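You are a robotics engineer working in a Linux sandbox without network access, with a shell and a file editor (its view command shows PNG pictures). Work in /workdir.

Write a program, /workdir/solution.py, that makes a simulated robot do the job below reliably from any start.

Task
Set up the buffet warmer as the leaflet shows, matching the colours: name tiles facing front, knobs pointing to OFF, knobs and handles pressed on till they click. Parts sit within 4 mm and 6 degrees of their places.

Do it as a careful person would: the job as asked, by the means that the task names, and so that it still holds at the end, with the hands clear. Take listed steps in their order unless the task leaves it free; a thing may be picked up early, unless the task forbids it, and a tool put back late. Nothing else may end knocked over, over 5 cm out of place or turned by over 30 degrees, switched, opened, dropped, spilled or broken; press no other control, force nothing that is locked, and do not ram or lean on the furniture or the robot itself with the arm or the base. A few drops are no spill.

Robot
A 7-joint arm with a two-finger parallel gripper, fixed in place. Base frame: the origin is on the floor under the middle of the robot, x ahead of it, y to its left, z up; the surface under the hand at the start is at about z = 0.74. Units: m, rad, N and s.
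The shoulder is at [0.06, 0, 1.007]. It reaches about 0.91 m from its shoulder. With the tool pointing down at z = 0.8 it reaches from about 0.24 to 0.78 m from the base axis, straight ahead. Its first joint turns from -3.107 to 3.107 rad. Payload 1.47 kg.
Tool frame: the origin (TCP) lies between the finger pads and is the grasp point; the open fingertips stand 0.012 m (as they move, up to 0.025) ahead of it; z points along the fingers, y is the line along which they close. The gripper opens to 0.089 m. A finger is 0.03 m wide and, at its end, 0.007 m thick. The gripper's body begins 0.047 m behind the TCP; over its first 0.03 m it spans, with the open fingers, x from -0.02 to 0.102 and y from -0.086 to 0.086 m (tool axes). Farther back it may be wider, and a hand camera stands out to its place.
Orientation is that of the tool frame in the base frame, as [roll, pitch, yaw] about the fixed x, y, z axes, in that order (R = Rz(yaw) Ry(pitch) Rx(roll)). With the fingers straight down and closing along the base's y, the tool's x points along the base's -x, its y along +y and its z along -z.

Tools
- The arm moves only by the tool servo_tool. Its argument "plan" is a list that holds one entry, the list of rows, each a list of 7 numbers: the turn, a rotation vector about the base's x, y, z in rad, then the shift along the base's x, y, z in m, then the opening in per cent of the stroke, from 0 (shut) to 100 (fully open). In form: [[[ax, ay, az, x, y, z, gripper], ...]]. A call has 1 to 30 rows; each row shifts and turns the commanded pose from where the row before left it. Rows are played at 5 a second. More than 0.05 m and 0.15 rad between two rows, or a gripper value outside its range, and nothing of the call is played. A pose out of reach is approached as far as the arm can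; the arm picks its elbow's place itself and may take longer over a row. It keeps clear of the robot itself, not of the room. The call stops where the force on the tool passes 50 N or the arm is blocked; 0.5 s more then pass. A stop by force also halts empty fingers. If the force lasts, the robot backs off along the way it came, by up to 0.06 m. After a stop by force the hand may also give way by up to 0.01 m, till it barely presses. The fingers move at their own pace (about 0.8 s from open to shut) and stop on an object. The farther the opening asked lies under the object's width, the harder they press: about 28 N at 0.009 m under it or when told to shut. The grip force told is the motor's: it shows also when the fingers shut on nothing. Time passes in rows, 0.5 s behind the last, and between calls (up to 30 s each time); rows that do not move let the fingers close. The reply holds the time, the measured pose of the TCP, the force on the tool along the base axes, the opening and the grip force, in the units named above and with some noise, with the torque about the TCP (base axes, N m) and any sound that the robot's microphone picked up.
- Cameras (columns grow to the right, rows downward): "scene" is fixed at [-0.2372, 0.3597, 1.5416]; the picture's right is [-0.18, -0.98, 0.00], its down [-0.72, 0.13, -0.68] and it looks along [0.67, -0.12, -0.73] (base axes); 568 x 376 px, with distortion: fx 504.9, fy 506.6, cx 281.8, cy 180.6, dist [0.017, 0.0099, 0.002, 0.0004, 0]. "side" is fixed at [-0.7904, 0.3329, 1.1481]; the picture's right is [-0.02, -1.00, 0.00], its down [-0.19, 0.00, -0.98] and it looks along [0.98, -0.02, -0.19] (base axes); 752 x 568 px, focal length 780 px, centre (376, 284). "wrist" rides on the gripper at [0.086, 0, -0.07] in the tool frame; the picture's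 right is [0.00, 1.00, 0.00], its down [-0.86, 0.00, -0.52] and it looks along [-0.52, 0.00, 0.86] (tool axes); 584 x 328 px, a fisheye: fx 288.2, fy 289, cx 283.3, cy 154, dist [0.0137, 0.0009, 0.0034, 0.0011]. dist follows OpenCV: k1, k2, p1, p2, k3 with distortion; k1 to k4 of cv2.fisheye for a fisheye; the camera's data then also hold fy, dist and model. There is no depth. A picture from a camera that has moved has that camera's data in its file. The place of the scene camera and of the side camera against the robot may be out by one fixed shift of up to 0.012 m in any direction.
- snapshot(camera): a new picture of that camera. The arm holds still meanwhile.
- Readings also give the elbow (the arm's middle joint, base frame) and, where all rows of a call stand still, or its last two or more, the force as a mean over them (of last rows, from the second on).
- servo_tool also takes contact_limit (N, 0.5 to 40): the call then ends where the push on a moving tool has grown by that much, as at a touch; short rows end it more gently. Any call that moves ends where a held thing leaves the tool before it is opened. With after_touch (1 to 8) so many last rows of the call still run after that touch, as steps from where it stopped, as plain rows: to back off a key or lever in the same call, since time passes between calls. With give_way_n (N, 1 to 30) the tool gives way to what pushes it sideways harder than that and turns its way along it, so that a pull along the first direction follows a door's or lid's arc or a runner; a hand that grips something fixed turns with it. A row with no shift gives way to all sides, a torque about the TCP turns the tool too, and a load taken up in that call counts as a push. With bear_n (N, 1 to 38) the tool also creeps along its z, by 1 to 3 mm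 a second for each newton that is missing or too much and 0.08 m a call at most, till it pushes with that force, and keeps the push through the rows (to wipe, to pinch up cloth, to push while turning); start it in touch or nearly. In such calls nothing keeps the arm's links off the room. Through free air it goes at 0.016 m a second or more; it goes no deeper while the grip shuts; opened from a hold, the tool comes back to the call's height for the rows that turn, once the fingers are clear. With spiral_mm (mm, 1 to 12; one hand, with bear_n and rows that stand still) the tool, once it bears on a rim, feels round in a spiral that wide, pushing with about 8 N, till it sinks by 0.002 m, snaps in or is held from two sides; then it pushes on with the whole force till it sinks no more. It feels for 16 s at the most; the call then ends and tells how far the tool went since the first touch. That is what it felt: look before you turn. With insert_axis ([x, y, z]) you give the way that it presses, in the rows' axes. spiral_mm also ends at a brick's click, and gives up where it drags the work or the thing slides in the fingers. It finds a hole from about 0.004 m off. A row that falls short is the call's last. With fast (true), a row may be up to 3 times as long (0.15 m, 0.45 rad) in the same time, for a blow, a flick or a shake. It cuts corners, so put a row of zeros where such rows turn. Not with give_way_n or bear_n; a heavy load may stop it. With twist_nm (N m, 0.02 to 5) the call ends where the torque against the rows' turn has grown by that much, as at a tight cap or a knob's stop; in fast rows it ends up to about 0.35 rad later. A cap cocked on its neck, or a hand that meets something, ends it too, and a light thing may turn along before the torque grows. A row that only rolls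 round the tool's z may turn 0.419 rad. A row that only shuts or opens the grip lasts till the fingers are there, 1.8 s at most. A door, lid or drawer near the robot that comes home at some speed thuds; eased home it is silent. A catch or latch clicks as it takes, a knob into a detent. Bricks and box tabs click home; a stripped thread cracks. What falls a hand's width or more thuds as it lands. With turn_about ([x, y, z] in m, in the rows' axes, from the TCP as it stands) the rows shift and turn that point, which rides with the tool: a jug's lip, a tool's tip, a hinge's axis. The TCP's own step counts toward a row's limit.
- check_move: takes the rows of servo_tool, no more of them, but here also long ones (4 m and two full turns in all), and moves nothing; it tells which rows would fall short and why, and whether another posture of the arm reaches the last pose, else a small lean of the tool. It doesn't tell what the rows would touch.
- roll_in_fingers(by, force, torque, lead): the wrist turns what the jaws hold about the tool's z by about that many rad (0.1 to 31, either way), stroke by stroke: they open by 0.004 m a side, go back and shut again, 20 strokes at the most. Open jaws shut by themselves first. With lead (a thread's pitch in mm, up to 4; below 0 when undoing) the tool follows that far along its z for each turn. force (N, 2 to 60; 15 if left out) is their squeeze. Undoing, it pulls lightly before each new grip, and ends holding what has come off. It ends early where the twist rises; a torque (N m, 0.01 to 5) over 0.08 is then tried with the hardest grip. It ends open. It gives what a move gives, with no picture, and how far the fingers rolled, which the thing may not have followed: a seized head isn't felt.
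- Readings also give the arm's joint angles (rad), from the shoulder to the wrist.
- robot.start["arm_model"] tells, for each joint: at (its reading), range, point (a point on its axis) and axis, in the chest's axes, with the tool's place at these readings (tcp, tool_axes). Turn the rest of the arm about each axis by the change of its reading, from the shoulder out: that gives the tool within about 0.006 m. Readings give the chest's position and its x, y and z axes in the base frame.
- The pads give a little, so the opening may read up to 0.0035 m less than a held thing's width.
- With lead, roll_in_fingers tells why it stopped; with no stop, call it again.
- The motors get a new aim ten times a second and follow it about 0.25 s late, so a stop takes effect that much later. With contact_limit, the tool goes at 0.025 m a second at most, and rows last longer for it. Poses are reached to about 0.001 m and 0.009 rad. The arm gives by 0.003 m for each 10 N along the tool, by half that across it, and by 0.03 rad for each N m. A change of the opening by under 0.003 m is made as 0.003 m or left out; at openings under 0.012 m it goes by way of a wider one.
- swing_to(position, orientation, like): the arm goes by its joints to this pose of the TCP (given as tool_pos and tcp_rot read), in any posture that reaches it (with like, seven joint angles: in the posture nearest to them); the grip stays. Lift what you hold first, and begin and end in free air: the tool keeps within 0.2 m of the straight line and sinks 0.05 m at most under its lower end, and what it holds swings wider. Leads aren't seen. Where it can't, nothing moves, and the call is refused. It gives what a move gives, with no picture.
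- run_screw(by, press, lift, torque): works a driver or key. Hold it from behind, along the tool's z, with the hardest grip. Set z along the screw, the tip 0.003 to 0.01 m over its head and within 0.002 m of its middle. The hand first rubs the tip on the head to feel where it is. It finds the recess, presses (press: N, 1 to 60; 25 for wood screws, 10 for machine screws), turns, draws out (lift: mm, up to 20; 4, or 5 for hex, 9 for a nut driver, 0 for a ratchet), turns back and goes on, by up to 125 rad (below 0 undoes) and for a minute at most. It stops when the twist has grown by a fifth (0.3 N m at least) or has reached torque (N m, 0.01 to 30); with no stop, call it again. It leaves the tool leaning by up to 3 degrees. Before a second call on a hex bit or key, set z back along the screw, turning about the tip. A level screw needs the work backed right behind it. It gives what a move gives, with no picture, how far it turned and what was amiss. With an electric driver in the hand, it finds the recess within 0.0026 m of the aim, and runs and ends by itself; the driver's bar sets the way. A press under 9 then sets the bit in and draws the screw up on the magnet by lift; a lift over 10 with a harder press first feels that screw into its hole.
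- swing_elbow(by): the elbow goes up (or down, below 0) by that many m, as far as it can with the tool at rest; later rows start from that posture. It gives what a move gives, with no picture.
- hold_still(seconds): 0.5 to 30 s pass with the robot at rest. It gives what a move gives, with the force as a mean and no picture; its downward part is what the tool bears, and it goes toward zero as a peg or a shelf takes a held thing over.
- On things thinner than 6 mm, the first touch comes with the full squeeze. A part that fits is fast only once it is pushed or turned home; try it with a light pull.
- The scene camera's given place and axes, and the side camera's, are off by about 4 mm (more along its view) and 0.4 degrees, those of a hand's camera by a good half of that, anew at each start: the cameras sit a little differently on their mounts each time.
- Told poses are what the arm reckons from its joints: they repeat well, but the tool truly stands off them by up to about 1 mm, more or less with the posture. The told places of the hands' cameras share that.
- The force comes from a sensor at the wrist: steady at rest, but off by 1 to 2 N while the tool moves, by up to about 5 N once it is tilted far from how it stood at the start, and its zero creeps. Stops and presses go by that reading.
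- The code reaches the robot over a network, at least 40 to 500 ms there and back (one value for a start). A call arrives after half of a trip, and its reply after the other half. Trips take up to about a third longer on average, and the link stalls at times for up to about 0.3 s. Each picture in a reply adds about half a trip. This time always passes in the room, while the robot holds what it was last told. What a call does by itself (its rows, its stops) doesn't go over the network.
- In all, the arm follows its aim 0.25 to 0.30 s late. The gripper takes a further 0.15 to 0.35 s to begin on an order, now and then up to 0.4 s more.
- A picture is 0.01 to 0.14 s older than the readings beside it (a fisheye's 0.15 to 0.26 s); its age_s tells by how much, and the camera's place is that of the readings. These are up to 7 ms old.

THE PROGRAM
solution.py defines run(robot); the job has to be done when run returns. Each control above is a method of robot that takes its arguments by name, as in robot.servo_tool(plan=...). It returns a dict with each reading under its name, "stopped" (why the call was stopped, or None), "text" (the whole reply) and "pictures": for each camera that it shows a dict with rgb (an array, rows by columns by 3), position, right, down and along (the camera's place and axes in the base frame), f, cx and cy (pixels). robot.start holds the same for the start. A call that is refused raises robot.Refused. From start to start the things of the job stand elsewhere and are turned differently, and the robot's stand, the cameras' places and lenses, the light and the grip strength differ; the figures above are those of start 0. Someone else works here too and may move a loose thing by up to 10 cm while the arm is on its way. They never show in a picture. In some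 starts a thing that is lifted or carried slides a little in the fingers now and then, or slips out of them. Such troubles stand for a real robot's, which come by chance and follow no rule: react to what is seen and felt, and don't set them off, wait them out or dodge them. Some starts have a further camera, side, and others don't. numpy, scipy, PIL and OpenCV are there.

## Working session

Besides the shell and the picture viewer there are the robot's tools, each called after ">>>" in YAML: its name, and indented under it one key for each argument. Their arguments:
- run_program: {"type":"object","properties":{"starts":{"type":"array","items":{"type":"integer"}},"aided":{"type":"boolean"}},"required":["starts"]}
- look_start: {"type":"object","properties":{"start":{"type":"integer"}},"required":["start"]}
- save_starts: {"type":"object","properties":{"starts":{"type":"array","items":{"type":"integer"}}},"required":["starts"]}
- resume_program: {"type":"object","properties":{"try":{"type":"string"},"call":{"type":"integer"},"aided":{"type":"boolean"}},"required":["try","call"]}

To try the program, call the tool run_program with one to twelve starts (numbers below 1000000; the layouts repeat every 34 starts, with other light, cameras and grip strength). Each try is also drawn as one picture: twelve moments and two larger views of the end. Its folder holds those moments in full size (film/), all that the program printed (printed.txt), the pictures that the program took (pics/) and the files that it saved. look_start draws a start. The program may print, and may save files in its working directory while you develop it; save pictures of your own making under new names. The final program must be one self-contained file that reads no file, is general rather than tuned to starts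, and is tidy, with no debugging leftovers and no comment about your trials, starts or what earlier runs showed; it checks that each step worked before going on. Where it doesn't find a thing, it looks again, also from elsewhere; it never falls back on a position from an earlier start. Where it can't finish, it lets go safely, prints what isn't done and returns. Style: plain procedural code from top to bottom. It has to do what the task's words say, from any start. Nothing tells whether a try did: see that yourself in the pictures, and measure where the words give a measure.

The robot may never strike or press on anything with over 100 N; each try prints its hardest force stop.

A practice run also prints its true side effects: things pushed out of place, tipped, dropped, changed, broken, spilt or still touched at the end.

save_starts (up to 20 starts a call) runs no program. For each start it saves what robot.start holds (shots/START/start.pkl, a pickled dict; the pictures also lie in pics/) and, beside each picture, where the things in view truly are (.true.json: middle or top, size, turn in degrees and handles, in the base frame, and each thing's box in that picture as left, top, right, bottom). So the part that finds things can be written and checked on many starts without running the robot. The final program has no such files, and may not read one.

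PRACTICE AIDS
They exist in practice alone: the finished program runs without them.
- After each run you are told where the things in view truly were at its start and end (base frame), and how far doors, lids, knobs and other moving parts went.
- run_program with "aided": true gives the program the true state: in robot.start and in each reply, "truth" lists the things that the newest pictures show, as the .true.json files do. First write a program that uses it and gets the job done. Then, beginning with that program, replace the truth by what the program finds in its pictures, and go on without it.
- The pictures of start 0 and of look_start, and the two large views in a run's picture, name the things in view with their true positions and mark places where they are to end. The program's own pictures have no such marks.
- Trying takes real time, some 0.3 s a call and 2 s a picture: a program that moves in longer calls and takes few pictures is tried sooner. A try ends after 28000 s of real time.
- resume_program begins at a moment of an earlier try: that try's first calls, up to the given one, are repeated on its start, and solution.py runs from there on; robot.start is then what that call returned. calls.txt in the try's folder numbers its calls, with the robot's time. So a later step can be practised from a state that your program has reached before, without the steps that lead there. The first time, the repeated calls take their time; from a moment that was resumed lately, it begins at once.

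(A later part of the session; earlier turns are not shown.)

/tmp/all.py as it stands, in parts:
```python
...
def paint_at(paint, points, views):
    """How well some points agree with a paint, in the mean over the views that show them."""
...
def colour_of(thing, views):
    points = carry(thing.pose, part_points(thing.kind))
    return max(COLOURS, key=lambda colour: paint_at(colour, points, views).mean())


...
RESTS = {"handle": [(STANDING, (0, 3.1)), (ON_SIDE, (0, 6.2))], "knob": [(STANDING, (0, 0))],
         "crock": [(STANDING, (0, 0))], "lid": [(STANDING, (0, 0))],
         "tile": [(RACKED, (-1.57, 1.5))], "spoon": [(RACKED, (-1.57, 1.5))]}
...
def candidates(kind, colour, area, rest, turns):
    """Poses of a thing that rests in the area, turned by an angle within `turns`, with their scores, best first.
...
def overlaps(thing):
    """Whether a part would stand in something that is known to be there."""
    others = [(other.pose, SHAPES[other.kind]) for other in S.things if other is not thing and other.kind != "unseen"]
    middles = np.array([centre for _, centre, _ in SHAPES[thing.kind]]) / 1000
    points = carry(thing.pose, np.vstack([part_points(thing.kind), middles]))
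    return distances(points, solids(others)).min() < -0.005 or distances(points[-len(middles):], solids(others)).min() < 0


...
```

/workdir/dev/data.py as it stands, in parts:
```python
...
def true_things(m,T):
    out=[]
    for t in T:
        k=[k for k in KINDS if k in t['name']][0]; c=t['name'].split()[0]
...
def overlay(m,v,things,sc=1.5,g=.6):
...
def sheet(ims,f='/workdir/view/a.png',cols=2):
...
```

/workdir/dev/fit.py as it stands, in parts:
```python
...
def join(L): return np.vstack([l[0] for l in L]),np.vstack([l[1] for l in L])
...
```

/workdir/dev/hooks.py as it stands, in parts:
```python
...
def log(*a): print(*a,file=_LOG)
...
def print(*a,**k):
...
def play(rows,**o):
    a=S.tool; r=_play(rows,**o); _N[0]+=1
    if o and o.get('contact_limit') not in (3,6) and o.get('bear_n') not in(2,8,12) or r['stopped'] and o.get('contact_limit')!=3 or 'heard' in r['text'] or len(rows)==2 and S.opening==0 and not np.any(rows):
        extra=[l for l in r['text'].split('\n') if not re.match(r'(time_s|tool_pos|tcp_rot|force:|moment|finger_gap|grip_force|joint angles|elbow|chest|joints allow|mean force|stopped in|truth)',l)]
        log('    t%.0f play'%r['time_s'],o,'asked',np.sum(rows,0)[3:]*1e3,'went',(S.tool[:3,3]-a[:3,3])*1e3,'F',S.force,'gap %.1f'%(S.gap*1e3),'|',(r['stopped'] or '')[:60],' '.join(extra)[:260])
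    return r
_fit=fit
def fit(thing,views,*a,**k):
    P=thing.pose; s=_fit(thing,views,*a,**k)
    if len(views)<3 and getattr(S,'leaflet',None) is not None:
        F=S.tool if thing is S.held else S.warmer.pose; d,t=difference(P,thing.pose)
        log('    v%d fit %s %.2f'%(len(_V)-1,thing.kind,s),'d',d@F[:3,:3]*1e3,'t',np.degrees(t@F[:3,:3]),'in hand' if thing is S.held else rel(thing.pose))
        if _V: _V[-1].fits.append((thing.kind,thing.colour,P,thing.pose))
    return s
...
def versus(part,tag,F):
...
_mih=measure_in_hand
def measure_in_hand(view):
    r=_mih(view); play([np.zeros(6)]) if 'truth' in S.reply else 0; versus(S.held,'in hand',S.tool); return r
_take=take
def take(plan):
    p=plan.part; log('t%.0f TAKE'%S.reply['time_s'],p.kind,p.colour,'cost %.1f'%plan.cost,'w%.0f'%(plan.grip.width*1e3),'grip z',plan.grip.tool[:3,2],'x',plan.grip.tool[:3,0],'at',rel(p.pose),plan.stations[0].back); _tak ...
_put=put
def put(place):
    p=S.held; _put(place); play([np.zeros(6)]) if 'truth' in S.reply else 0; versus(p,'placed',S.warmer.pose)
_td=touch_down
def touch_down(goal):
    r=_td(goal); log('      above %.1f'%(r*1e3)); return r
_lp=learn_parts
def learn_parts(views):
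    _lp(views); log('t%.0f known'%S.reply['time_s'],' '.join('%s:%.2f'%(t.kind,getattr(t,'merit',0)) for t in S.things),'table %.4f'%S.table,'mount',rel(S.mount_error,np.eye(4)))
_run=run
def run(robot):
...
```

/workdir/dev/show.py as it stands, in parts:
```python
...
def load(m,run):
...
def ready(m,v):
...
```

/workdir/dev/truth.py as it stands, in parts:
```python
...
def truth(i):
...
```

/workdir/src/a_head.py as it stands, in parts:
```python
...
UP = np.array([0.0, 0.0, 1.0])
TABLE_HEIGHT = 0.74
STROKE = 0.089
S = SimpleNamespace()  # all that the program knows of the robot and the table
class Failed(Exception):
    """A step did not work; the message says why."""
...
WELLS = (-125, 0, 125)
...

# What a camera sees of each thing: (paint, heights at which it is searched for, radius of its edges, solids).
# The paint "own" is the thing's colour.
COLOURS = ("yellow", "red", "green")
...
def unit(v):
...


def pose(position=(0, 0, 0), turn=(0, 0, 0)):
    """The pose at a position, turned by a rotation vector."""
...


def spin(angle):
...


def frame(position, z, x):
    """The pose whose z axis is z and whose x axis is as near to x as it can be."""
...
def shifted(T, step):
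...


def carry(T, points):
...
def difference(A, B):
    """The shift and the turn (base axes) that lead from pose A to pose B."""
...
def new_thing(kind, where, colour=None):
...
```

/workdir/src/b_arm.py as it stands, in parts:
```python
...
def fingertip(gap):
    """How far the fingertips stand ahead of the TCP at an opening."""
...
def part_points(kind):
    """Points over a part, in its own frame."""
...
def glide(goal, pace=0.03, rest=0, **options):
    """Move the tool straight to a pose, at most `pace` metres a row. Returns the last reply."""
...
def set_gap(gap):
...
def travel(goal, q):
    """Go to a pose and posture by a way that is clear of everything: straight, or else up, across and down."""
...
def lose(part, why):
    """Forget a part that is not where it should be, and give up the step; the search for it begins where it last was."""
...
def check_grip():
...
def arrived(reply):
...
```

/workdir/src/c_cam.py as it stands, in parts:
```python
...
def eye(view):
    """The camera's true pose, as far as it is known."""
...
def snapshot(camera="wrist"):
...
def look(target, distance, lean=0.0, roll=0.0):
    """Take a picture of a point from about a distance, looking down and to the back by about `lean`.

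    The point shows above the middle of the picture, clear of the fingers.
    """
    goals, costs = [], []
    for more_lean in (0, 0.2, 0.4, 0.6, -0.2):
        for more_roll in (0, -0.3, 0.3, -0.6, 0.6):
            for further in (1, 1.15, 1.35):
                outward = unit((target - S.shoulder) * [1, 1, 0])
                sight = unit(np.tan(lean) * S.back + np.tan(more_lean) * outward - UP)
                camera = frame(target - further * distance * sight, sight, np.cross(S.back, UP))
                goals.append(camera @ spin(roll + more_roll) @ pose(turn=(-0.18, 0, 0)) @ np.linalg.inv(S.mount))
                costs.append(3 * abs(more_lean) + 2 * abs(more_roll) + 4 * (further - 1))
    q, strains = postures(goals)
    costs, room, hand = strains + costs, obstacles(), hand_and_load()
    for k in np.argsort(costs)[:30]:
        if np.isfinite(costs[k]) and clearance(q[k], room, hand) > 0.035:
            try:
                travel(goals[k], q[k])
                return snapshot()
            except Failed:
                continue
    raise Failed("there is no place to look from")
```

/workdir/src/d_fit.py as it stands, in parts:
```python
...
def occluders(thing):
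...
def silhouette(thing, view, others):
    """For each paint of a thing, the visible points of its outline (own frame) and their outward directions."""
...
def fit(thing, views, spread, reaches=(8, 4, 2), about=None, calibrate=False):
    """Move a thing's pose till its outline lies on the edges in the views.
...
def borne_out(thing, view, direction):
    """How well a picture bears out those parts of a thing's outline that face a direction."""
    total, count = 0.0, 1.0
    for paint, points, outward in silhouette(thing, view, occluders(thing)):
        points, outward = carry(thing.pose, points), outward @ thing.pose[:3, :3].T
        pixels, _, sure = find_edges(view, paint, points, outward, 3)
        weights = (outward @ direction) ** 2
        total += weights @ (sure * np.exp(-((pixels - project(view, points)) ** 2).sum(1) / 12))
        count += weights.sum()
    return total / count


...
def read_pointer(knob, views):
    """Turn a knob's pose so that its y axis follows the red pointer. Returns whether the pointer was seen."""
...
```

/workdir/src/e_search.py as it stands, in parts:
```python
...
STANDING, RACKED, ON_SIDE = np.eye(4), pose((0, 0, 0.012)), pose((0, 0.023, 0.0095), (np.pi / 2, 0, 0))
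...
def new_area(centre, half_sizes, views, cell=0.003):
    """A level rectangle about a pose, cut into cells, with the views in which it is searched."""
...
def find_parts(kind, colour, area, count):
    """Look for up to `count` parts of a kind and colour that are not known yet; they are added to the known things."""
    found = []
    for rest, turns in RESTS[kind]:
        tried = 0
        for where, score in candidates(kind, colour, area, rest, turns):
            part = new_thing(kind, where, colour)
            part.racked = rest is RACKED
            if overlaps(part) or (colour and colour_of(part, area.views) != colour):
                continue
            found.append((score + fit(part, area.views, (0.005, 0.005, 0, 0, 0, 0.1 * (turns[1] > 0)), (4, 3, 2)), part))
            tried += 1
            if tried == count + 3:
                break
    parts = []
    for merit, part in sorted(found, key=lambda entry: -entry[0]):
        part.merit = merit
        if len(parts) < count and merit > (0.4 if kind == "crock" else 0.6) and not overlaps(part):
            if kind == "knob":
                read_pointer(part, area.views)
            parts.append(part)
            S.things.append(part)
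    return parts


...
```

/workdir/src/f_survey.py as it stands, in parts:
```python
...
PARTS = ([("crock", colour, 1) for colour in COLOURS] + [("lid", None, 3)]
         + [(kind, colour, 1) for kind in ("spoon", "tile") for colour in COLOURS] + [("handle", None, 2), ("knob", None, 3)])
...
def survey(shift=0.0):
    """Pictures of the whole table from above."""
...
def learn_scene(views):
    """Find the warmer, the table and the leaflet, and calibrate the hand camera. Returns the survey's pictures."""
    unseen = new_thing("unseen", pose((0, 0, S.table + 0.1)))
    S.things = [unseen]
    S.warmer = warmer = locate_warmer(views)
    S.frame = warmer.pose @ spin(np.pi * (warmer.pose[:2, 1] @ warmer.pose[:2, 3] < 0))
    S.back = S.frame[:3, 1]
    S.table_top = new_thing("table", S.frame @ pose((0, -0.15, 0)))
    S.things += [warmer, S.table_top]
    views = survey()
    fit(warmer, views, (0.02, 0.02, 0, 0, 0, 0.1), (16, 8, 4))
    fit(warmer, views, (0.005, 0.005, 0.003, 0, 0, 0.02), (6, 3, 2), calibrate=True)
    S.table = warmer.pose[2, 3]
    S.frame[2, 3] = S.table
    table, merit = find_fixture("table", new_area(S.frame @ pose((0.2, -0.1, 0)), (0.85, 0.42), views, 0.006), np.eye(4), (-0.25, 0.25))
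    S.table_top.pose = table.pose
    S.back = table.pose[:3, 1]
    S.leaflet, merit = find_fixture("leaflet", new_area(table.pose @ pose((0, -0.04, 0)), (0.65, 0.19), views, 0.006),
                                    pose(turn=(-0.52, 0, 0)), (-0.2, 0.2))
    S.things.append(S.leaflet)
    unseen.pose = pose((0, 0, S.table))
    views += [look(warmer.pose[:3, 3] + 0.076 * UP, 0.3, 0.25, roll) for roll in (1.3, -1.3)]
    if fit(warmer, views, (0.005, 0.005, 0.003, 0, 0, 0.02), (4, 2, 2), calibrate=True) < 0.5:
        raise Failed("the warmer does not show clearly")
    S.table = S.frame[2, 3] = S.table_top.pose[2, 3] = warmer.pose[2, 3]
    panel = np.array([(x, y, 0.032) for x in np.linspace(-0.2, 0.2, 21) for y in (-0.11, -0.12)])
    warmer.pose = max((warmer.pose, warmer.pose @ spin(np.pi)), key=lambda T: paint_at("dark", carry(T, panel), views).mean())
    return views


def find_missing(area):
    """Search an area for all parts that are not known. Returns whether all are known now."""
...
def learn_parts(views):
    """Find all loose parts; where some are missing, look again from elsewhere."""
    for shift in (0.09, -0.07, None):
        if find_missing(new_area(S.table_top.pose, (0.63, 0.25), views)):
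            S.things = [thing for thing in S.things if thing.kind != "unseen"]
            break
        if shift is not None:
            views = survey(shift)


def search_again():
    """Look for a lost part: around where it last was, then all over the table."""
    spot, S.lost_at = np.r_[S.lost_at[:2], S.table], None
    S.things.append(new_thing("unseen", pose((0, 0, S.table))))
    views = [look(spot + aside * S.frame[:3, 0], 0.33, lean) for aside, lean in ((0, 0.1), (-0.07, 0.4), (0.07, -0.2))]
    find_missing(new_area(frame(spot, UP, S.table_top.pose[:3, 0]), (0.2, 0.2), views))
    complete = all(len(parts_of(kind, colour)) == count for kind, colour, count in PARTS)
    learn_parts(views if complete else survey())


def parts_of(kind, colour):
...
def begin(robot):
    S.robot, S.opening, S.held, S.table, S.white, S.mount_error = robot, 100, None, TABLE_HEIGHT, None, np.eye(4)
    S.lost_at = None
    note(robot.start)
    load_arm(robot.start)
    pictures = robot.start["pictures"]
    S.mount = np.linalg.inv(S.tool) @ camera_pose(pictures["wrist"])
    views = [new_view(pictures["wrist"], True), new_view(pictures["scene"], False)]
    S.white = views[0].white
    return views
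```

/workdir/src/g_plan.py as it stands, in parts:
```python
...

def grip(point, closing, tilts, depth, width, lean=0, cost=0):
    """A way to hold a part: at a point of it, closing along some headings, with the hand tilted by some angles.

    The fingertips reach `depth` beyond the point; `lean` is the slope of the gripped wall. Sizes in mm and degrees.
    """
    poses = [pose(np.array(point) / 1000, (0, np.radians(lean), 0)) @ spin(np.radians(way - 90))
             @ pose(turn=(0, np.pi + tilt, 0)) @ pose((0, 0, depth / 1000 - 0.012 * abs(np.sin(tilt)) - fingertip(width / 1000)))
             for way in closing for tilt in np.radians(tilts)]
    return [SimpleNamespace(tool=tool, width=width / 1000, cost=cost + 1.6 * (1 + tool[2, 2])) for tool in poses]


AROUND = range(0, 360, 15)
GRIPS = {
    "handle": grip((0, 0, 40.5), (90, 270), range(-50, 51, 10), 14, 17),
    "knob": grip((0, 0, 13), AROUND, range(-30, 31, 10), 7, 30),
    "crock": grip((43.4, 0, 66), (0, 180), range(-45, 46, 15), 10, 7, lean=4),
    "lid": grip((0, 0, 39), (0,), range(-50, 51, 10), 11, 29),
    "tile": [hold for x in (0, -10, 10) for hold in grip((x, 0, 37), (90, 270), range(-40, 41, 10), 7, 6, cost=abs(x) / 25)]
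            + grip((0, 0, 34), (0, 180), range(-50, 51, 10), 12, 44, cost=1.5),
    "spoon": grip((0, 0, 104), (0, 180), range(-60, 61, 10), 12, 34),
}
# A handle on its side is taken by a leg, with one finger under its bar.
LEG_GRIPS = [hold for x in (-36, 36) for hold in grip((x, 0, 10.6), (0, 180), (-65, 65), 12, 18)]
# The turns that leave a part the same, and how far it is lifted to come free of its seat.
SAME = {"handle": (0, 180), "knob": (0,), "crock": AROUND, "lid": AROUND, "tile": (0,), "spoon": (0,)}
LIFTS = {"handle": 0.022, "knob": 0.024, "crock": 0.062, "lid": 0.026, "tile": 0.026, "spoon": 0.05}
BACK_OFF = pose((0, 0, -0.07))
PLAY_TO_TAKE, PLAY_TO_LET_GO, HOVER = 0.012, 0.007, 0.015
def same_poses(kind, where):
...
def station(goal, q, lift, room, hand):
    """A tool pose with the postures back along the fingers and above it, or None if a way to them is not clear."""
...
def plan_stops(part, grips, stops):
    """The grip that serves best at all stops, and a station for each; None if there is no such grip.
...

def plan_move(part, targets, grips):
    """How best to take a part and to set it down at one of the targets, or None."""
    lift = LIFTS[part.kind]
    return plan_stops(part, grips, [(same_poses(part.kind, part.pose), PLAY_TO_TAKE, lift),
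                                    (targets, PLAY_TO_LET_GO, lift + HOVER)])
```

```bash
cd /workdir && cp -r src /tmp/src_013 && python - <<'E'
import re
def sub(f,a,b,n=1):
    s=open(f).read(); assert a in s,(f,a); open(f,'w').write(s.replace(a,b) if n==0 else s.replace(a,b,n))
# constant table height
for f in ('src/b_arm.py','src/f_survey.py'):
    s=open(f).read()
    s=s.replace('''    fit(warmer, views, (0.005, 0.005, 0.003, 0, 0, 0.02), (6, 3, 2), calibrate=True)
    S.table = warmer.pose[2, 3]
    S.frame[2, 3] = S.table
''','''    fit(warmer, views, (0.005, 0.005, 0, 0, 0, 0.02), (6, 3, 2), calibrate=True)
''').replace('''(0.005, 0.005, 0.003, 0, 0, 0.02), (4, 2, 2), calibrate=True) < 0.5''','''(0.005, 0.005, 0, 0, 0, 0.02), (4, 2, 2), calibrate=True) < 0.5''')
    s=s.replace('''    S.table = S.frame[2, 3] = S.table_top.pose[2, 3] = warmer.pose[2, 3]
''','').replace('S.robot, S.opening, S.held, S.table, S.white, S.mount_error = robot, 100, None, TABLE_HEIGHT, None, np.eye(4)\n    S.lost_at = None','S.robot, S.opening, S.white, S.mount_error = robot, 100, None, np.eye(4)\n    S.things, S.held, S.lost_at = [], None, None')
    s=re.sub(r'S\.table\b','TABLE_HEIGHT',s); open(f,'w').write(s)
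sub('src/d_fit.py','total, count = 0.0, 1.0\n    for paint, points, outward in silhouette(thing, view, occluders(thing)):\n        points, outward','total, count = 0.3, 1.0  # what does not show at all is neither borne out nor refuted\n    for paint, points, outward in silhouette(thing, view, occluders(thing)):\n        points, outward')
sub('src/c_cam.py','for further in (1, 1.15, 1.35):','for further in (1, 1.15, 1.35, 1.7):')
sub('src/c_cam.py','for k in np.argsort(costs)[:30]:','for k in np.argsort(costs):')
sub('src/f_survey.py','''    for shift in (0.09, -0.07, None):
        if find_missing(new_area(S.table_top.pose, (0.63, 0.25), views)):
            S.things = [thing for thing in S.things if thing.kind != "unseen"]
            break
        if shift is not None:
            views = survey(shift)
''','''    for shift in (0.09, -0.07, None):
        if find_missing(new_area(S.table_top.pose, (0.63, 0.25), views)) or shift is None:
            break
        views = survey(shift)
    S.things = [thing for thing in S.things if thing.kind != "unseen"]
''')
sub('src/f_survey.py','''    find_missing(new_area(frame(spot, UP, S.table_top.pose[:3, 0]), (0.2, 0.2), views))
    complete = all(len(parts_of(kind, colour)) == count for kind, colour, count in PARTS)
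    learn_parts(views if complete else survey())
''','''    warmer_top = S.warmer.pose @ pose((0, 0, 0.076))
    found = (find_missing(new_area(frame(spot, UP, S.table_top.pose[:3, 0]), (0.2, 0.2), views))
             or find_missing(new_area(warmer_top, (0.215, 0.062), views)))
    learn_parts(views if found else survey())
''')
sub('src/e_search.py','(0.4 if kind == "crock" else 0.6)','(0.3 if kind == "crock" else 0.6)')
s=open('src/g_plan.py').read()
a=s.index('AROUND = '); b=s.index('# The turns that leave')
s=s[:a]+'''AROUND = range(0, 360, 15)
GRIPS = {
    "handle": grip((0, 0, 40.5), (90, 270), range(-50, 51, 10), 20, 17),
    "knob": grip((0, 0, 13), AROUND, range(-30, 31, 10), 9.5, 30),
    "crock": grip((43.4, 0, 66), (0, 180), range(-45, 46, 15), 11, 7, lean=4),
    "lid": grip((0, 0, 39), (0,), range(-50, 51, 10), 17, 29),
    "tile": [hold for x in (0, -10, 10) for depth in (15, 8)
             for hold in grip((x, 0, 37), (90, 270), range(-40, 41, 10), depth, 6, cost=abs(x) / 25 + (15 - depth) / 8)]
            + grip((0, 0, 34), (0, 180), range(-50, 51, 10), 12, 44, cost=2),
    "spoon": grip((0, 0, 104), (0, 180), range(-60, 61, 10), 21, 34),
}
# A handle on its side is moved by its bar, and stood up by a leg, with one finger under the bar.
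BAR_GRIPS = grip((0, -17.5, 9.5), (90, 270), range(-30, 31, 10), 6.5, 11, rest=ON_SIDE)
LEG_GRIPS = [hold for x in (-36, 36) for hold in grip((x, 0, 10.6), (0, 180), (-65, 65), 12.5, 18)]
'''+s[b:]
s=s.replace('lean=0, cost=0):','lean=0, cost=0, rest=STANDING):').replace('0.012 * abs(np.sin(tilt))','0.013 * abs(np.sin(tilt))')
s=s.replace('''    return [SimpleNamespace(tool=tool, width=width / 1000, cost=cost + 1.6 * (1 + tool[2, 2])) for tool in poses]''','''    return [SimpleNamespace(tool=np.linalg.inv(rest) @ tool, width=width / 1000, cost=cost + 1.6 * (1 + tool[2, 2]))
            for tool in poses]''')
s=s.replace('''def plan_move(part, targets, grips):
    """How best to take a part and to set it down at one of the targets, or None."""
    lift = LIFTS[part.kind]
    return plan_stops(part, grips, [(same_poses(part.kind, part.pose), PLAY_TO_TAKE, lift),
                                    (targets, PLAY_TO_LET_GO, lift + HOVER)])''','''def plan_move(part, grips, targets, starts=None):
    """How best to take a part where it is (or at one of the starts) and to set it down at one of the targets, or None."""
    lift = LIFTS[part.kind]
    return plan_stops(part, grips, [(starts or same_poses(part.kind, part.pose), PLAY_TO_TAKE, lift),
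                                    (targets, PLAY_TO_LET_GO, lift + HOVER)])''')
open('src/g_plan.py','w').write(s)
E
cat > src/h_work.py <<'E'


# ---------------------------------------------------------------- taking

def middle(part):
    points = carry(part.pose, part_points(part.kind))
    return (points.min(0) + points.max(0)) / 2


def settle(goal):
    """Go to a pose close by, and take out what is left of the way after that."""
    for _ in range(2):
        step, turn = difference(S.tool, goal)
        if np.linalg.norm(step) > 0.0004 or np.linalg.norm(turn) > 0.004:
            arrived(glide(goal, pace=0.015, rest=1))


def shows(part, view):
    """How well a picture bears out both the ends and the sides of a part."""
    along = unit(part.pose[:3, 0] * [1, 1, 0])
    return min(borne_out(part, view, along), borne_out(part, view, np.cross(UP, along)))


def measure(part, views):
    """Correct the pose of a part at rest by some pictures, the last of which must show it there."""
    fit(part, views, (0.004, 0.004, 0, 0, 0, 0.04 * (part.kind in LONG)), (12, 6, 3, 2))
    if shows(part, views[-1]) < 0.15:
        lose(part, "it is not where it was")


def examine(part):
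    """Measure a part from close by. Returns the picture."""
    view = look(middle(part), 0.18, lean=0.6 * (part.kind in ("tile", "spoon")))
    measure(part, [view])
    if part.kind == "knob" and not read_pointer(part, [view]):
        lose(part, "its pointer does not show")
    return view


def withdraw():
    """Open the fingers a little and draw them back."""
    if S.held is not None:
        S.held.pose, S.held = S.tool @ S.in_hand, None
    set_gap(max(S.gap, S.grip.width + PLAY_TO_LET_GO))
    arrived(glide(S.tool @ BACK_OFF, pace=0.015, rest=1))


def take(plan, view):
    """Grip a part that was examined in a picture, and lift it."""
    part, station, S.grip = plan.part, plan.stations[0], plan.grip
    hold, planned = np.linalg.inv(part.pose) @ station.tool, part.pose
    set_gap(S.grip.width + PLAY_TO_TAKE)
    travel(station.tool @ BACK_OFF, station.back)
    measure(part, [view, snapshot()])
    if np.linalg.norm(difference(planned, part.pose)[0]) > 0.005:
        raise Failed("it has moved")
    settle(part.pose @ hold @ pose((0, 0, -0.045)))
    if not glide(part.pose @ hold, contact_limit=6)["stopped"]:
        settle(part.pose @ hold)
        set_gap(0)
    if S.opening > 0 or abs(S.gap - S.grip.width) > 0.004:
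        withdraw()
        lose(part, "the fingers did not get hold of it")
    S.held, S.taken_from = part, part.pose
    S.in_hand = S.as_gripped = np.linalg.inv(hold)
    if part.racked and not any(np.allclose(rack.pose, part.pose, atol=0.02) for rack in parts_of(part.kind + " rack", None)):
        S.things.append(new_thing(part.kind + " rack", part.pose))
    S.from_rack, part.racked = part.racked, False
    stopped = glide(shifted(S.tool, LIFTS[part.kind] * UP), contact_limit=12)["stopped"]
    check_grip()
    if stopped:
        withdraw()
        raise Failed("it does not come free")


# ---------------------------------------------------------------- setting down

# How far under the rim of its seat each part sits, and its play there.
FITS = {"handle": (0.009, 0.0015), "knob": (0.01, 0.0013), "crock": (0.045, 0.003), "lid": (0.006, 0.0025),
        "tile": (0.011, 0.002), "spoon": (0.034, 0.002)}
# Where to feel for a seat, in steps of the play: at its middle, on its rim, at its middle again, then all around.
TAPS = [(0, 0), (0, 2.6), (0, 0)] + [(radius * np.cos(angle), radius * np.sin(angle)) for radius, count in ((1, 6), (1.9, 12))
                                     for angle in np.arange(count) * 2 * np.pi / count]


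def measure_in_hand(view):
    """Find out how the held part lies between the fingers now: it may have slid toward their tips."""
    part, slides, supports = S.held, np.arange(-0.002, 0.026, 0.001), []
    for slide in slides:
        part.pose = S.tool @ pose((0, 0, slide)) @ S.as_gripped
        supports.append(borne_out(part, view, S.tool[:3, 2]) - 3 * abs(slide))
    part.pose = S.tool @ pose((0, 0, slides[np.argmax(supports)])) @ S.as_gripped
    fit(part, [view], (0.001, 0, 0.002, 0, 0.02, 0), (4, 3, 2), S.tool @ pose((0, 0, fingertip(S.gap) - 0.01)))
    S.in_hand = np.linalg.inv(S.tool) @ part.pose


def carry_over(targets):
    """Carry the held part to above one of some poses and measure it there. Returns that pose and the picture."""
    lift = LIFTS[S.held.kind] + HOVER
    hold = SimpleNamespace(tool=np.linalg.inv(S.as_gripped), width=S.grip.width, cost=0)
    plan = plan_stops(S.held, [hold], [(targets, PLAY_TO_LET_GO, lift)])
    if plan is None:
        raise Failed("the hand has no room at its place")
    travel(shifted(plan.stations[0].tool, lift * UP), plan.stations[0].above)
    view = snapshot()
    measure_in_hand(view)
    return plan.stations[0].tool @ S.as_gripped, view


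def touch_down(goal):
    """Bring the held part over a pose and lower it till it touches. Returns how far above that pose it then is."""
    tool = goal @ np.linalg.inv(S.in_hand)
    settle(shifted(tool, (S.tool[2, 3] - tool[2, 3]) * UP))
    glide(shifted(tool, -0.012 * UP), pace=0.002, contact_limit=3)
    check_grip()
    return S.tool[2, 3] - tool[2, 3]


def lower_into(seat):
    """Lower the held part into a seat, feeling around for it where it lands on the rim.

    A part that has slid in the fingers touches early. So it counts as in only when it is well under the least
    height that the rim can have, or under a height at which it has touched before.
    """
    depth, step = FITS[S.held.kind]
    rim = depth - ((S.tool @ S.as_gripped)[2, 3] - (S.tool @ S.in_hand)[2, 3])
    across = frame((0, 0, 0), UP, np.cross(S.tool[:3, 1], UP))
    for count, (x, y) in enumerate(TAPS):
        above = touch_down(shifted(seat, carry(across, step * np.array([x, y, 0]))))
        if above < rim - depth / 2:
            return
        rim = max(rim, above)
        clear = rim if count else max(rim, min(above, 0.015) + depth)
        arrived(glide(shifted(S.tool, (clear + 0.004 - above) * UP), rest=1))
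    raise Failed("it does not go into its seat")


def press(forces):
    """Press down ever harder till there is a click or the fingers slide. Returns whether there was a click."""
    start = S.tool[2, 3]
    for force in forces:
        clicked = "snap" in play([np.zeros(6)] * 6, bear_n=force, insert_axis=[0, 0, -1])["text"]
        if clicked or S.tool[2, 3] < start - 0.005:
            break
    if force > 5:
        play([np.zeros(6)] * 4, bear_n=2, insert_axis=[0, 0, -1])
    return clicked


def press_on_top(part):
    """Press a part home with the shut fingers. Returns whether it clicked."""
    set_gap(0)
    start, top = S.tool, part.pose[:3, 3] + 2 * (middle(part) - part.pose[:3, 3])
    edge = carry(S.tool, np.array([np.clip(-0.15 * S.tool[2, 0], -0.015, 0.015), 0, fingertip(0)]))
    settle(shifted(start, top - edge + 0.02 * UP))
    glide(shifted(start, top - edge - 0.005 * UP), pace=0.002, contact_limit=3)
    clicked = press((16, 22, 28, 36))
    arrived(glide(shifted(S.tool, 0.02 * UP)))
    arrived(glide(start, rest=1))
    return clicked


def as_seen(seat, view):
    """Where a seat on the warmer is by a picture from close by."""
    known = S.warmer.pose
    support = fit(S.warmer, [view], (0.002, 0.002, 0.0005, 0, 0, 0.003), (6, 3, 2))
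    seen, S.warmer.pose = S.warmer.pose, known
    return seen @ np.linalg.inv(known) @ seat


def sits(part, seat, views):
    """Measure a part that was set into a seat. Returns whether it sits there, straight and all the way down."""
    part.pose, found = seat, []
    wanted = middle(part)
    for lean in (0, -0.1, 0.1, -0.22, 0.22) if part.kind in ("tile", "spoon") else (0,):
        part.pose = seat @ pose(turn=(lean, 0, 0))
        support = fit(part, views, (0.002, 0.002, 0.002, 0.04, 0.04, 0.03 * (part.kind in LONG)), (8, 4, 2), seat)
        found.append((support - 0.3 * abs(lean), part.pose))
    support, part.pose = max(found, key=lambda entry: entry[0])
    return (support > 0.12 and np.linalg.norm(middle(part) - wanted) < 0.0038
            and np.linalg.norm(difference(seat, part.pose)[1]) < np.radians(5))


def put(place):
    """Set the held part into its place on the warmer and check that it sits there."""
    part = S.held
    seat = as_seen(*carry_over(same_poses(part.kind, S.warmer.pose @ place)))
    lower_into(seat)
    clicked = press((12, 17, 21, 25) if part.kind in CLICKING else (5,))
    withdraw()
    part.pose = seat
    if part.kind in CLICKING and not clicked and not press_on_top(part):
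        raise Failed("it does not click")
    if not sits(part, seat, [snapshot()]) and part.kind not in CLICKING:
        raise Failed("it does not sit right")
    part.place = place


def put_back():
    """Put the held part back where it was taken."""
    part = S.held
    spot, _ = carry_over(same_poses(part.kind, S.taken_from))
    if S.from_rack:
        lower_into(spot)
    else:
        touch_down(spot)
    withdraw()
    part.racked = S.from_rack


def set_aside(part, grips, spots, drop=0.0):
    """Move a part to one of some spots, letting go of it `drop` above. Returns False if no grip serves for that."""
    view, targets = examine(part), [shifted(spot, drop * UP) for spot in spots]
    plan = plan_move(part, grips, targets)
    if plan is None:
        return False
    take(plan, view)
    target, _ = carry_over(targets)
    touch_down(target)
    arrived(glide(shifted(S.tool, 0.001 * UP)))
    withdraw()
    part.pose = shifted(target, -drop * UP)
    return True


def stand_up(handle):
    """Stand a handle that lies on its side between two wells of the warmer; lay it there first if it is hemmed in."""
    spots = [S.warmer.pose @ pose((x, 0, 0.076), np.radians(turn) * UP) for x in (-0.0625, 0.0625) for turn in (90, 270)]
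    standing = [spot @ spin(turn) for spot in spots for turn in (0, -0.3, 0.3)]
    if set_aside(handle, LEG_GRIPS, standing, drop=0.006):
        return
    plan = plan_move(handle, LEG_GRIPS, [shifted(spot, 0.006 * UP) for spot in standing], [spot @ ON_SIDE for spot in spots])
    if not (plan and set_aside(handle, BAR_GRIPS, [plan.stations[0].tool @ np.linalg.inv(plan.grip.tool)])
            and set_aside(handle, LEG_GRIPS, standing, drop=0.006)):
        raise Failed("it cannot be stood up")


# ---------------------------------------------------------------- the job

SEATS = {"knob": (30, -95, 32), "crock": (0, 0, 25), "lid": (0, 0, 95.5), "tile": (-27, -95, 32), "spoon": (0, 74, 40)}


def steps(order):
    """The kind, colour and place (in the warmer's frame) of each part, in the leaflet's order."""
    jobs = [("handle", None, pose((x, 0, 0.076), (0, 0, np.pi / 2))) for x in (-0.2, 0.2)]
    for kind, seat in SEATS.items():
        jobs += [(kind, colour if kind in ("crock", "tile", "spoon") else None, pose(np.add(seat, (x, 0, 0)) / 1000))
                 for x, colour in zip(WELLS, order)]
    return jobs


def fetch(kind, colour, place):
    """Pick up a part for a place."""
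    seat = S.warmer.pose @ place
    loose = sorted((part for part in parts_of(kind, colour) if part.place is None),
                   key=lambda part: np.linalg.norm(part.pose[:3, 3] - seat[:3, 3]))
    if not loose:
        raise Failed("it was not found")
    upright, targets = [part for part in loose if part.pose[2, 2] > 0.9], same_poses(kind, seat)
    part = (upright or loose)[0]
    if not upright:
        stand_up(part)
    elif len(upright) > 1 and np.linalg.norm(part.pose[:3, 3] - seat[:3, 3]) > 0.03:
        plans = [plan for plan in (plan_move(each, GRIPS[kind], targets) for each in upright) if plan]
        part = min(plans, key=lambda plan: plan.cost).part if plans else part
    view = examine(part)
    plan = plan_move(part, GRIPS[kind], targets)
    if plan is None:
        raise Failed("no grip reaches both it and its place")
    take(plan, view)


def do_step(kind, colour, place):
    """Bring a part to its place, starting over after a mishap. Returns whether it is there."""
    carried = 0
    for _ in range(5):
        try:
            if S.held is not None and carried > 1:
                put_back()
            if S.lost_at is not None:
                search_again()
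            if S.held is None:
                fetch(kind, colour, place)
                carried = 0
            carried += 1
            put(place)
            return True
        except Failed as why:
            print(f"{colour or 'a'} {kind}: {why}")
    if S.held is not None:
        put_back()
    return False


def inspect():
    """Look the warmer over. Returns the parts that do not sit in their places."""
    views = [look(carry(S.warmer.pose, np.array([x, y, 0.08])), 0.27, lean)
             for x, y, lean in ((-0.12, -0.04, 0.5), (0.12, -0.04, 0.5), (0.1, 0.02, 0), (-0.1, 0.02, 0))]
    return [part for part in S.things if part.place is not None and not sits(part, S.warmer.pose @ part.place, views)]


def run(robot):
    learn_parts(learn_scene(begin(robot)))
    for job in steps(COLOURS):
        if not do_step(*job):
            break
    print([(part.kind, part.colour) for part in inspect()])
E
python - <<'E'
s=open('/workdir/src/a_head.py').read()
s=s.replace('''# What a camera sees''','''LONG = ("handle", "tile", "spoon")  # the parts whose outline tells how they are turned
CLICKING = ("handle", "knob")

# What a camera sees''')
open('/workdir/src/a_head.py','w').write(s)
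s=open('/workdir/dev/hooks.py').read()
s=s.replace('''def take(plan):''','def take(plan,view):').replace('_take(plan)','_take(plan,view)')
s=s.replace("r=_td(goal); log('      above %.1f'%(r*1e3)); return r","r=_td(goal); log('      above %.1f'%(r*1e3),'F',S.force,'off',difference(goal@np.linalg.inv(S.in_hand),S.tool)[0][:2]*1e3); return r")
s=s.replace(",'table %.4f'%S.table","").replace("not in (3,6)","not in (3,6,12)").replace("not in(2,8,12)","not in(2,12)")
s=s.replace("    r=_mih(view); play","    r=_mih(view); log('      slid',(S.in_hand[:3,3]-S.as_gripped[:3,3])*1e3); play")
s=s.replace("_run=run","""_shows=shows
def shows(part,view):
    r=_shows(part,view); log('      shows %.2f'%r); return r
_sits=sits
def sits(part,seat,views):
    global _QUIET
    _QUIET=True; r=_sits(part,seat,views); _QUIET=False; X=part.pose; s=max(_LAST); _LAST.clear(); _V[-1].fits.append((part.kind,part.colour,seat,X))
    m=middle(part); part.pose=seat; w=middle(part); part.pose=X
    log('    v%d SITS'%(len(_V)-1),part.kind,part.colour,r,'%.2f'%s,(m-w)@S.warmer.pose[:3,:3]*1e3,np.degrees(difference(seat,X)[1])@S.warmer.pose[:3,:3]); return r
_run=run""")
s=s.replace("    P=thing.pose; s=_fit(thing,views,*a,**k)\n","    P=thing.pose; s=_fit(thing,views,*a,**k)\n    if _QUIET: _LAST.append(s); return s\n").replace("_fit=fit\n","_fit=fit; _QUIET=False; _LAST=[]\n")
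s=s.replace("    p=S.held; _put(place); play([np.zeros(6)]) if 'truth' in S.reply else 0; versus(p,'placed',S.warmer.pose)","""    p=S.held
    try: _put(place)
    finally:
        if S.held is None and 'truth' in S.reply:
            play([np.zeros(6)]); X=p.pose; p.pose=S.warmer.pose@place; versus(p,'placed',S.warmer.pose); p.pose=X""")
open('/workdir/dev/hooks.py','w').write(s)
E
./mk dev/none.py && cat dev/t16.py dev/t19.py
```

```text
from data import *
m=lib(); S=m.S
SEAT=dict(knob=(.030,-.095,.033),crock=(0,0,.025),lid=(0,0,.095),tile=(-.027,-.095,.033),spoon=(0,.074,.04))
def scene(i):
    st=start(i); m.note(st); m.load_arm(st); S.held=None
    TT=true_things(m,truth(i)); w=[t for t in TT if t.kind=='warmer'][0]; S.warmer=w
    F=w.pose if w.pose[:3,1]@w.pose[:3,3]>0 else w.pose@m.spin(np.pi)
    R=m.pose(w.pose[:3,3],(0,0,-np.pi/4)); tl=[t for t in TT if t.kind=='tile']
    rev=F is not w.pose
    S.things=TT+[m.new_thing('table',R@m.pose((0,(.17 if rev else .12)-.235,0))),m.new_thing('leaflet',R@m.pose((.45,-.033 if rev else -.07,0),(-.52,0,0)))]
    TT+=[m.new_thing('handle',F@m.pose((x,-.14 if rev else -.175,0))) for x in (.03,.14)]; S.things+=TT[-2:]
    return TT,w
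if __name__=='__main__':
  for i in map(int,sys.argv[1:]):
    TT,w=scene(i); t0=time.time(); print(i)
    for kind in ('handle','knob','crock','lid','tile','spoon'):
        P=[t for t in TT if t.kind==kind]; out=[]
        if P[0].colour: P.sort(key=lambda t:m.COLOURS.index(t.colour))
        for k,t in enumerate(P):
            T=w.pose@(m.pose(((-.2,.2)[k],0,.076),(0,0,np.pi/2)) if kind=='handle' else m.pose(np.array(SEAT[kind])+(.125*(k-1),0,0)))
            try:
                p=m.plan_move(t,m.same_poses(kind,T),m.GRIPS[kind]); X=np.linalg.inv(w.pose)@p.stations[1].tool
                out.append('c%.1f tilt%2.0f cam%4.0f'%(p.cost,np.degrees(np.arccos(-X[2,2])),np.degrees(m.heading(X[:,0]))))
            except AttributeError: out.append('FAIL')
            t.pose=T; t.racked=False
        print('  %-6s'%kind,' | '.join(out))
    print('  %.0fs'%(time.time()-t0))
from t16 import *
for i in map(int,sys.argv[1:]):
    TT,w=scene(i); S.table_top=[t for t in S.things if t.kind=='table'][0]; S.table=.74
    h=[t for t in TT if t.kind=='handle'][0]; P=h.pose
    for yaw in (0,np.pi):
        h.pose=P@m.spin(yaw)@m.ON_SIDE; t0=time.time()
        targets=[m.shifted(T,.006*m.UP) for T in m.free_spots(h,10)]
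        p=m.plan_stops(h,m.LEG_GRIPS,[([h.pose],.012,.04),(targets,.007,.04)])
        print(i,yaw,time.time()-t0,p and (p.cost,p.stations[0].tool[:3,2],(np.linalg.inv(w.pose)@p.stations[1].tool)[:3,2:].T,p.stations[1].above))
```

```bash
cd /workdir/dev && sed -i 's/m.plan_move(t,m.same_poses(kind,T),m.GRIPS\[kind\])/m.plan_move(t,m.GRIPS[kind],m.same_poses(kind,T))/; s/^SEAT=.*/SEAT={k:np.array(v)\/1e3 for k,v in m.SEATS.items()}/' t16.py && cat > t27.py <<'E'
# survey on stored views
from ev import *
for run in sys.argv[1:]:
    i=int(run.split('start')[-1]); V=load(m,run); TT=true_things(m,truth(i%34)); t0=time.time()
    k0=[k for k,v in enumerate(V) if any(t.kind=='leaflet' for t in v.things)][0]
    sv=[ready(m,v) for v in V[k0-9:k0+2]]; S.things=[t for t in V[k0].things]; S.held=None
    w=S.warmer=[t for t in S.things if t.kind=='warmer'][0]; S.table_top=[t for t in S.things if t.kind=='table'][0]
    for t in S.things: t.pose[2,3]=.74
    S.mount_error=np.eye(4); m.fit(w,sv,(.005,.005,0,0,0,.02),(6,3,2),calibrate=True); s=m.fit(w,sv,(.005,.005,0,0,0,.02),(4,2,2),calibrate=True)
    area=m.new_area(S.table_top.pose,(.63,.25),sv); ok=m.find_missing(area); out=[]
    for t in S.things[4:]:
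        c=[u for u in TT if u.kind==t.kind and u.colour==t.colour]
        e=min([np.linalg.norm(u.pose[:3,3]-t.pose[:3,3]) for u in c]+[9]) if c else 0
        out.append('%s%.2f/%.0f'%(t.kind[0],t.merit,e*1e3))
    # best false merits: search again with everything known
    fal=[]
    for kind,col,n in m.PARTS:
        best=0
        for rest,turns in m.RESTS[kind]:
            tried=0
            for where,score in m.candidates(kind,col,area,rest,turns):
                p=m.new_thing(kind,where,col); p.racked=rest is m.RACKED
                if m.overlaps(p) or (col and m.colour_of(p,sv)!=col): continue
                best=max(best,score+m.fit(p,sv,(.005,.005,0,0,0,.1*(turns[1]>0)),(4,3,2))); tried+=1
                if tried==3: break
        fal.append('%s%.2f'%(kind[0],best))
    print(i,ok,'w%.2f'%s,' '.join(out),'\n    false',' '.join(fal),'%.0fs'%(time.time()-t0))
E
(python t27.py 013_start{2,3,6} > /tmp/a.txt 2>&1 & python t27.py 013_start{27,41,47} > /tmp/b.txt 2>&1; wait); cat /tmp/a.txt /tmp/b.txt
```

```text
2 True w0.85 c0.44/1 c0.55/1 c0.67/1 l1.21/0 l1.20/1 l1.15/0 s1.07/1 s0.86/1 s0.91/0 t0.92/1 t1.09/1 t1.02/0 h1.09/0 h1.09/0 k1.30/0 k1.25/1 k1.15/0 
    false c0.00 c0.00 c0.00 l0.18 s0.34 s0.51 s0.22 t0.40 t0.44 t0.39 h0.53 k0.39 40s
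3 True w0.92 c0.46/1 c0.72/0 c0.73/0 l1.28/2 l1.26/1 l1.24/1 s1.02/1 s1.08/1 s1.07/2 t0.88/1 t1.05/1 t1.19/1 h1.21/0 h1.07/0 k1.32/1 k1.08/1 k0.92/1 
    false c0.11 c0.12 c0.12 l0.19 s0.27 s0.31 s0.27 t0.41 t0.30 t0.36 h0.40 k0.36 39s
6 True w0.87 c0.50/0 c0.67/0 c0.70/1 l1.26/0 l1.26/1 l1.25/0 s1.02/1 s1.03/1 s1.04/1 t0.96/1 t0.98/0 t0.96/1 h1.18/0 h1.02/0 k1.10/0 k1.06/0 k0.91/0 
    false c0.00 c0.00 c0.00 l0.00 s0.36 s0.60 s0.29 t0.42 t0.42 t0.32 h0.44 k0.40 36s
27 True w0.84 c0.39/1 c0.54/0 c0.56/0 l1.22/0 l1.21/1 l1.19/1 s0.90/1 s0.89/1 s0.88/1 t0.81/1 t1.03/1 t1.14/1 h1.18/0 h1.13/0 k1.26/0 k1.21/1 k1.13/1 
    false c0.00 c0.00 c0.00 l0.25 s0.27 s0.52 s0.22 t0.85 t0.36 t0.47 h0.38 k0.48 39s
41 True w0.95 c0.48/2 c0.71/2 c0.77/1 l1.30/1 l1.27/2 l1.24/0 s1.06/1 s0.95/1 s1.10/1 t1.00/1 t0.98/1 t1.22/1 h1.22/0 h1.06/0 k1.22/1 k1.14/1 k1.13/1 
    false c0.13 c0.00 c0.00 l0.00 s0.26 s0.43 s0.28 t0.54 t0.33 t0.34 h0.50 k0.36 38s
47 True w0.91 c0.49/1 c0.80/2 c0.70/1 l1.28/1 l1.28/2 l1.25/1 s0.92/0 s0.88/1 s1.07/2 t0.97/1 t0.98/2 t1.14/1 h1.42/0 h1.24/0 k1.10/1 k1.00/1 k0.95/1 
    false c0.00 c0.00 c0.14 l0.00 s0.29 s0.21 s0.40 t0.44 t0.35 t0.35 h0.46 k0.48 37s
```

```bash
cd /workdir/dev && cat > t28.py <<'E'
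from ev import *
run=sys.argv[1]; V=load(m,run); k0=11-2
sv=[ready(m,v) for v in V[:11]]; S.things=[t for t in V[11].things]; S.held=None
w=S.warmer=[t for t in S.things if t.kind=='warmer'][0]; S.table_top=[t for t in S.things if t.kind=='table'][0]
S.things=[t for t in V[9].things]
for t in S.things: t.pose[2,3]=.74
w=S.warmer=[t for t in S.things if t.kind=='warmer'][0]
S.mount_error=np.eye(4); m.fit(w,sv,(.005,.005,0,0,0,.02),(6,3,2),calibrate=True); s=m.fit(w,sv,(.005,.005,0,0,0,.02),(4,2,2),calibrate=True)
area=m.new_area(S.table_top.pose,(.63,.25),sv); P=[]
for (where,score),_ in zip(m.candidates('tile','yellow',area,m.RACKED,(-1.57,1.5)),range(6)):
    p=m.new_thing('tile',where,'yellow'); p.racked=True; s=m.fit(p,sv,(.005,.005,0,0,0,.1),(4,3,2)); print((np.linalg.inv(w.pose)@p.pose)[:3,3],'%.2f %.2f'%(score,s),m.overlaps(p),m.colour_of(p,sv),m.paint_at('yellow',m.carry(p.pose,m.part_points('tile')),sv).mean()); P.append(p)
sheet([overlay(m,sv[k],P[:3],1.5) for k in (5,6,7,8)]+[cv2.resize(np.dstack([(sv[k].paint['yellow']*255).astype(np.uint8)]*3),None,fx=1.5,fy=1.5) for k in (7,8)])
E
python t28.py 013_start27
```

```text
[-0.05  0.28  0.01] 0.34 0.48 False yellow 0.5149859417696561
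[-0.24  0.29  0.01] 0.24 0.21 False yellow 0.23481842219319085
[-0.07  0.27  0.01] 0.19 0.19 False yellow 0.39262657509721277
[0.27 0.09 0.01] 0.19 0.15 False yellow 0.42019586985338825
[0.27 0.15 0.01] 0.18 0.15 False yellow 0.5434715659032722
[-0.03  0.28  0.01] 0.16 0.22 False yellow 0.3737980726029292
```

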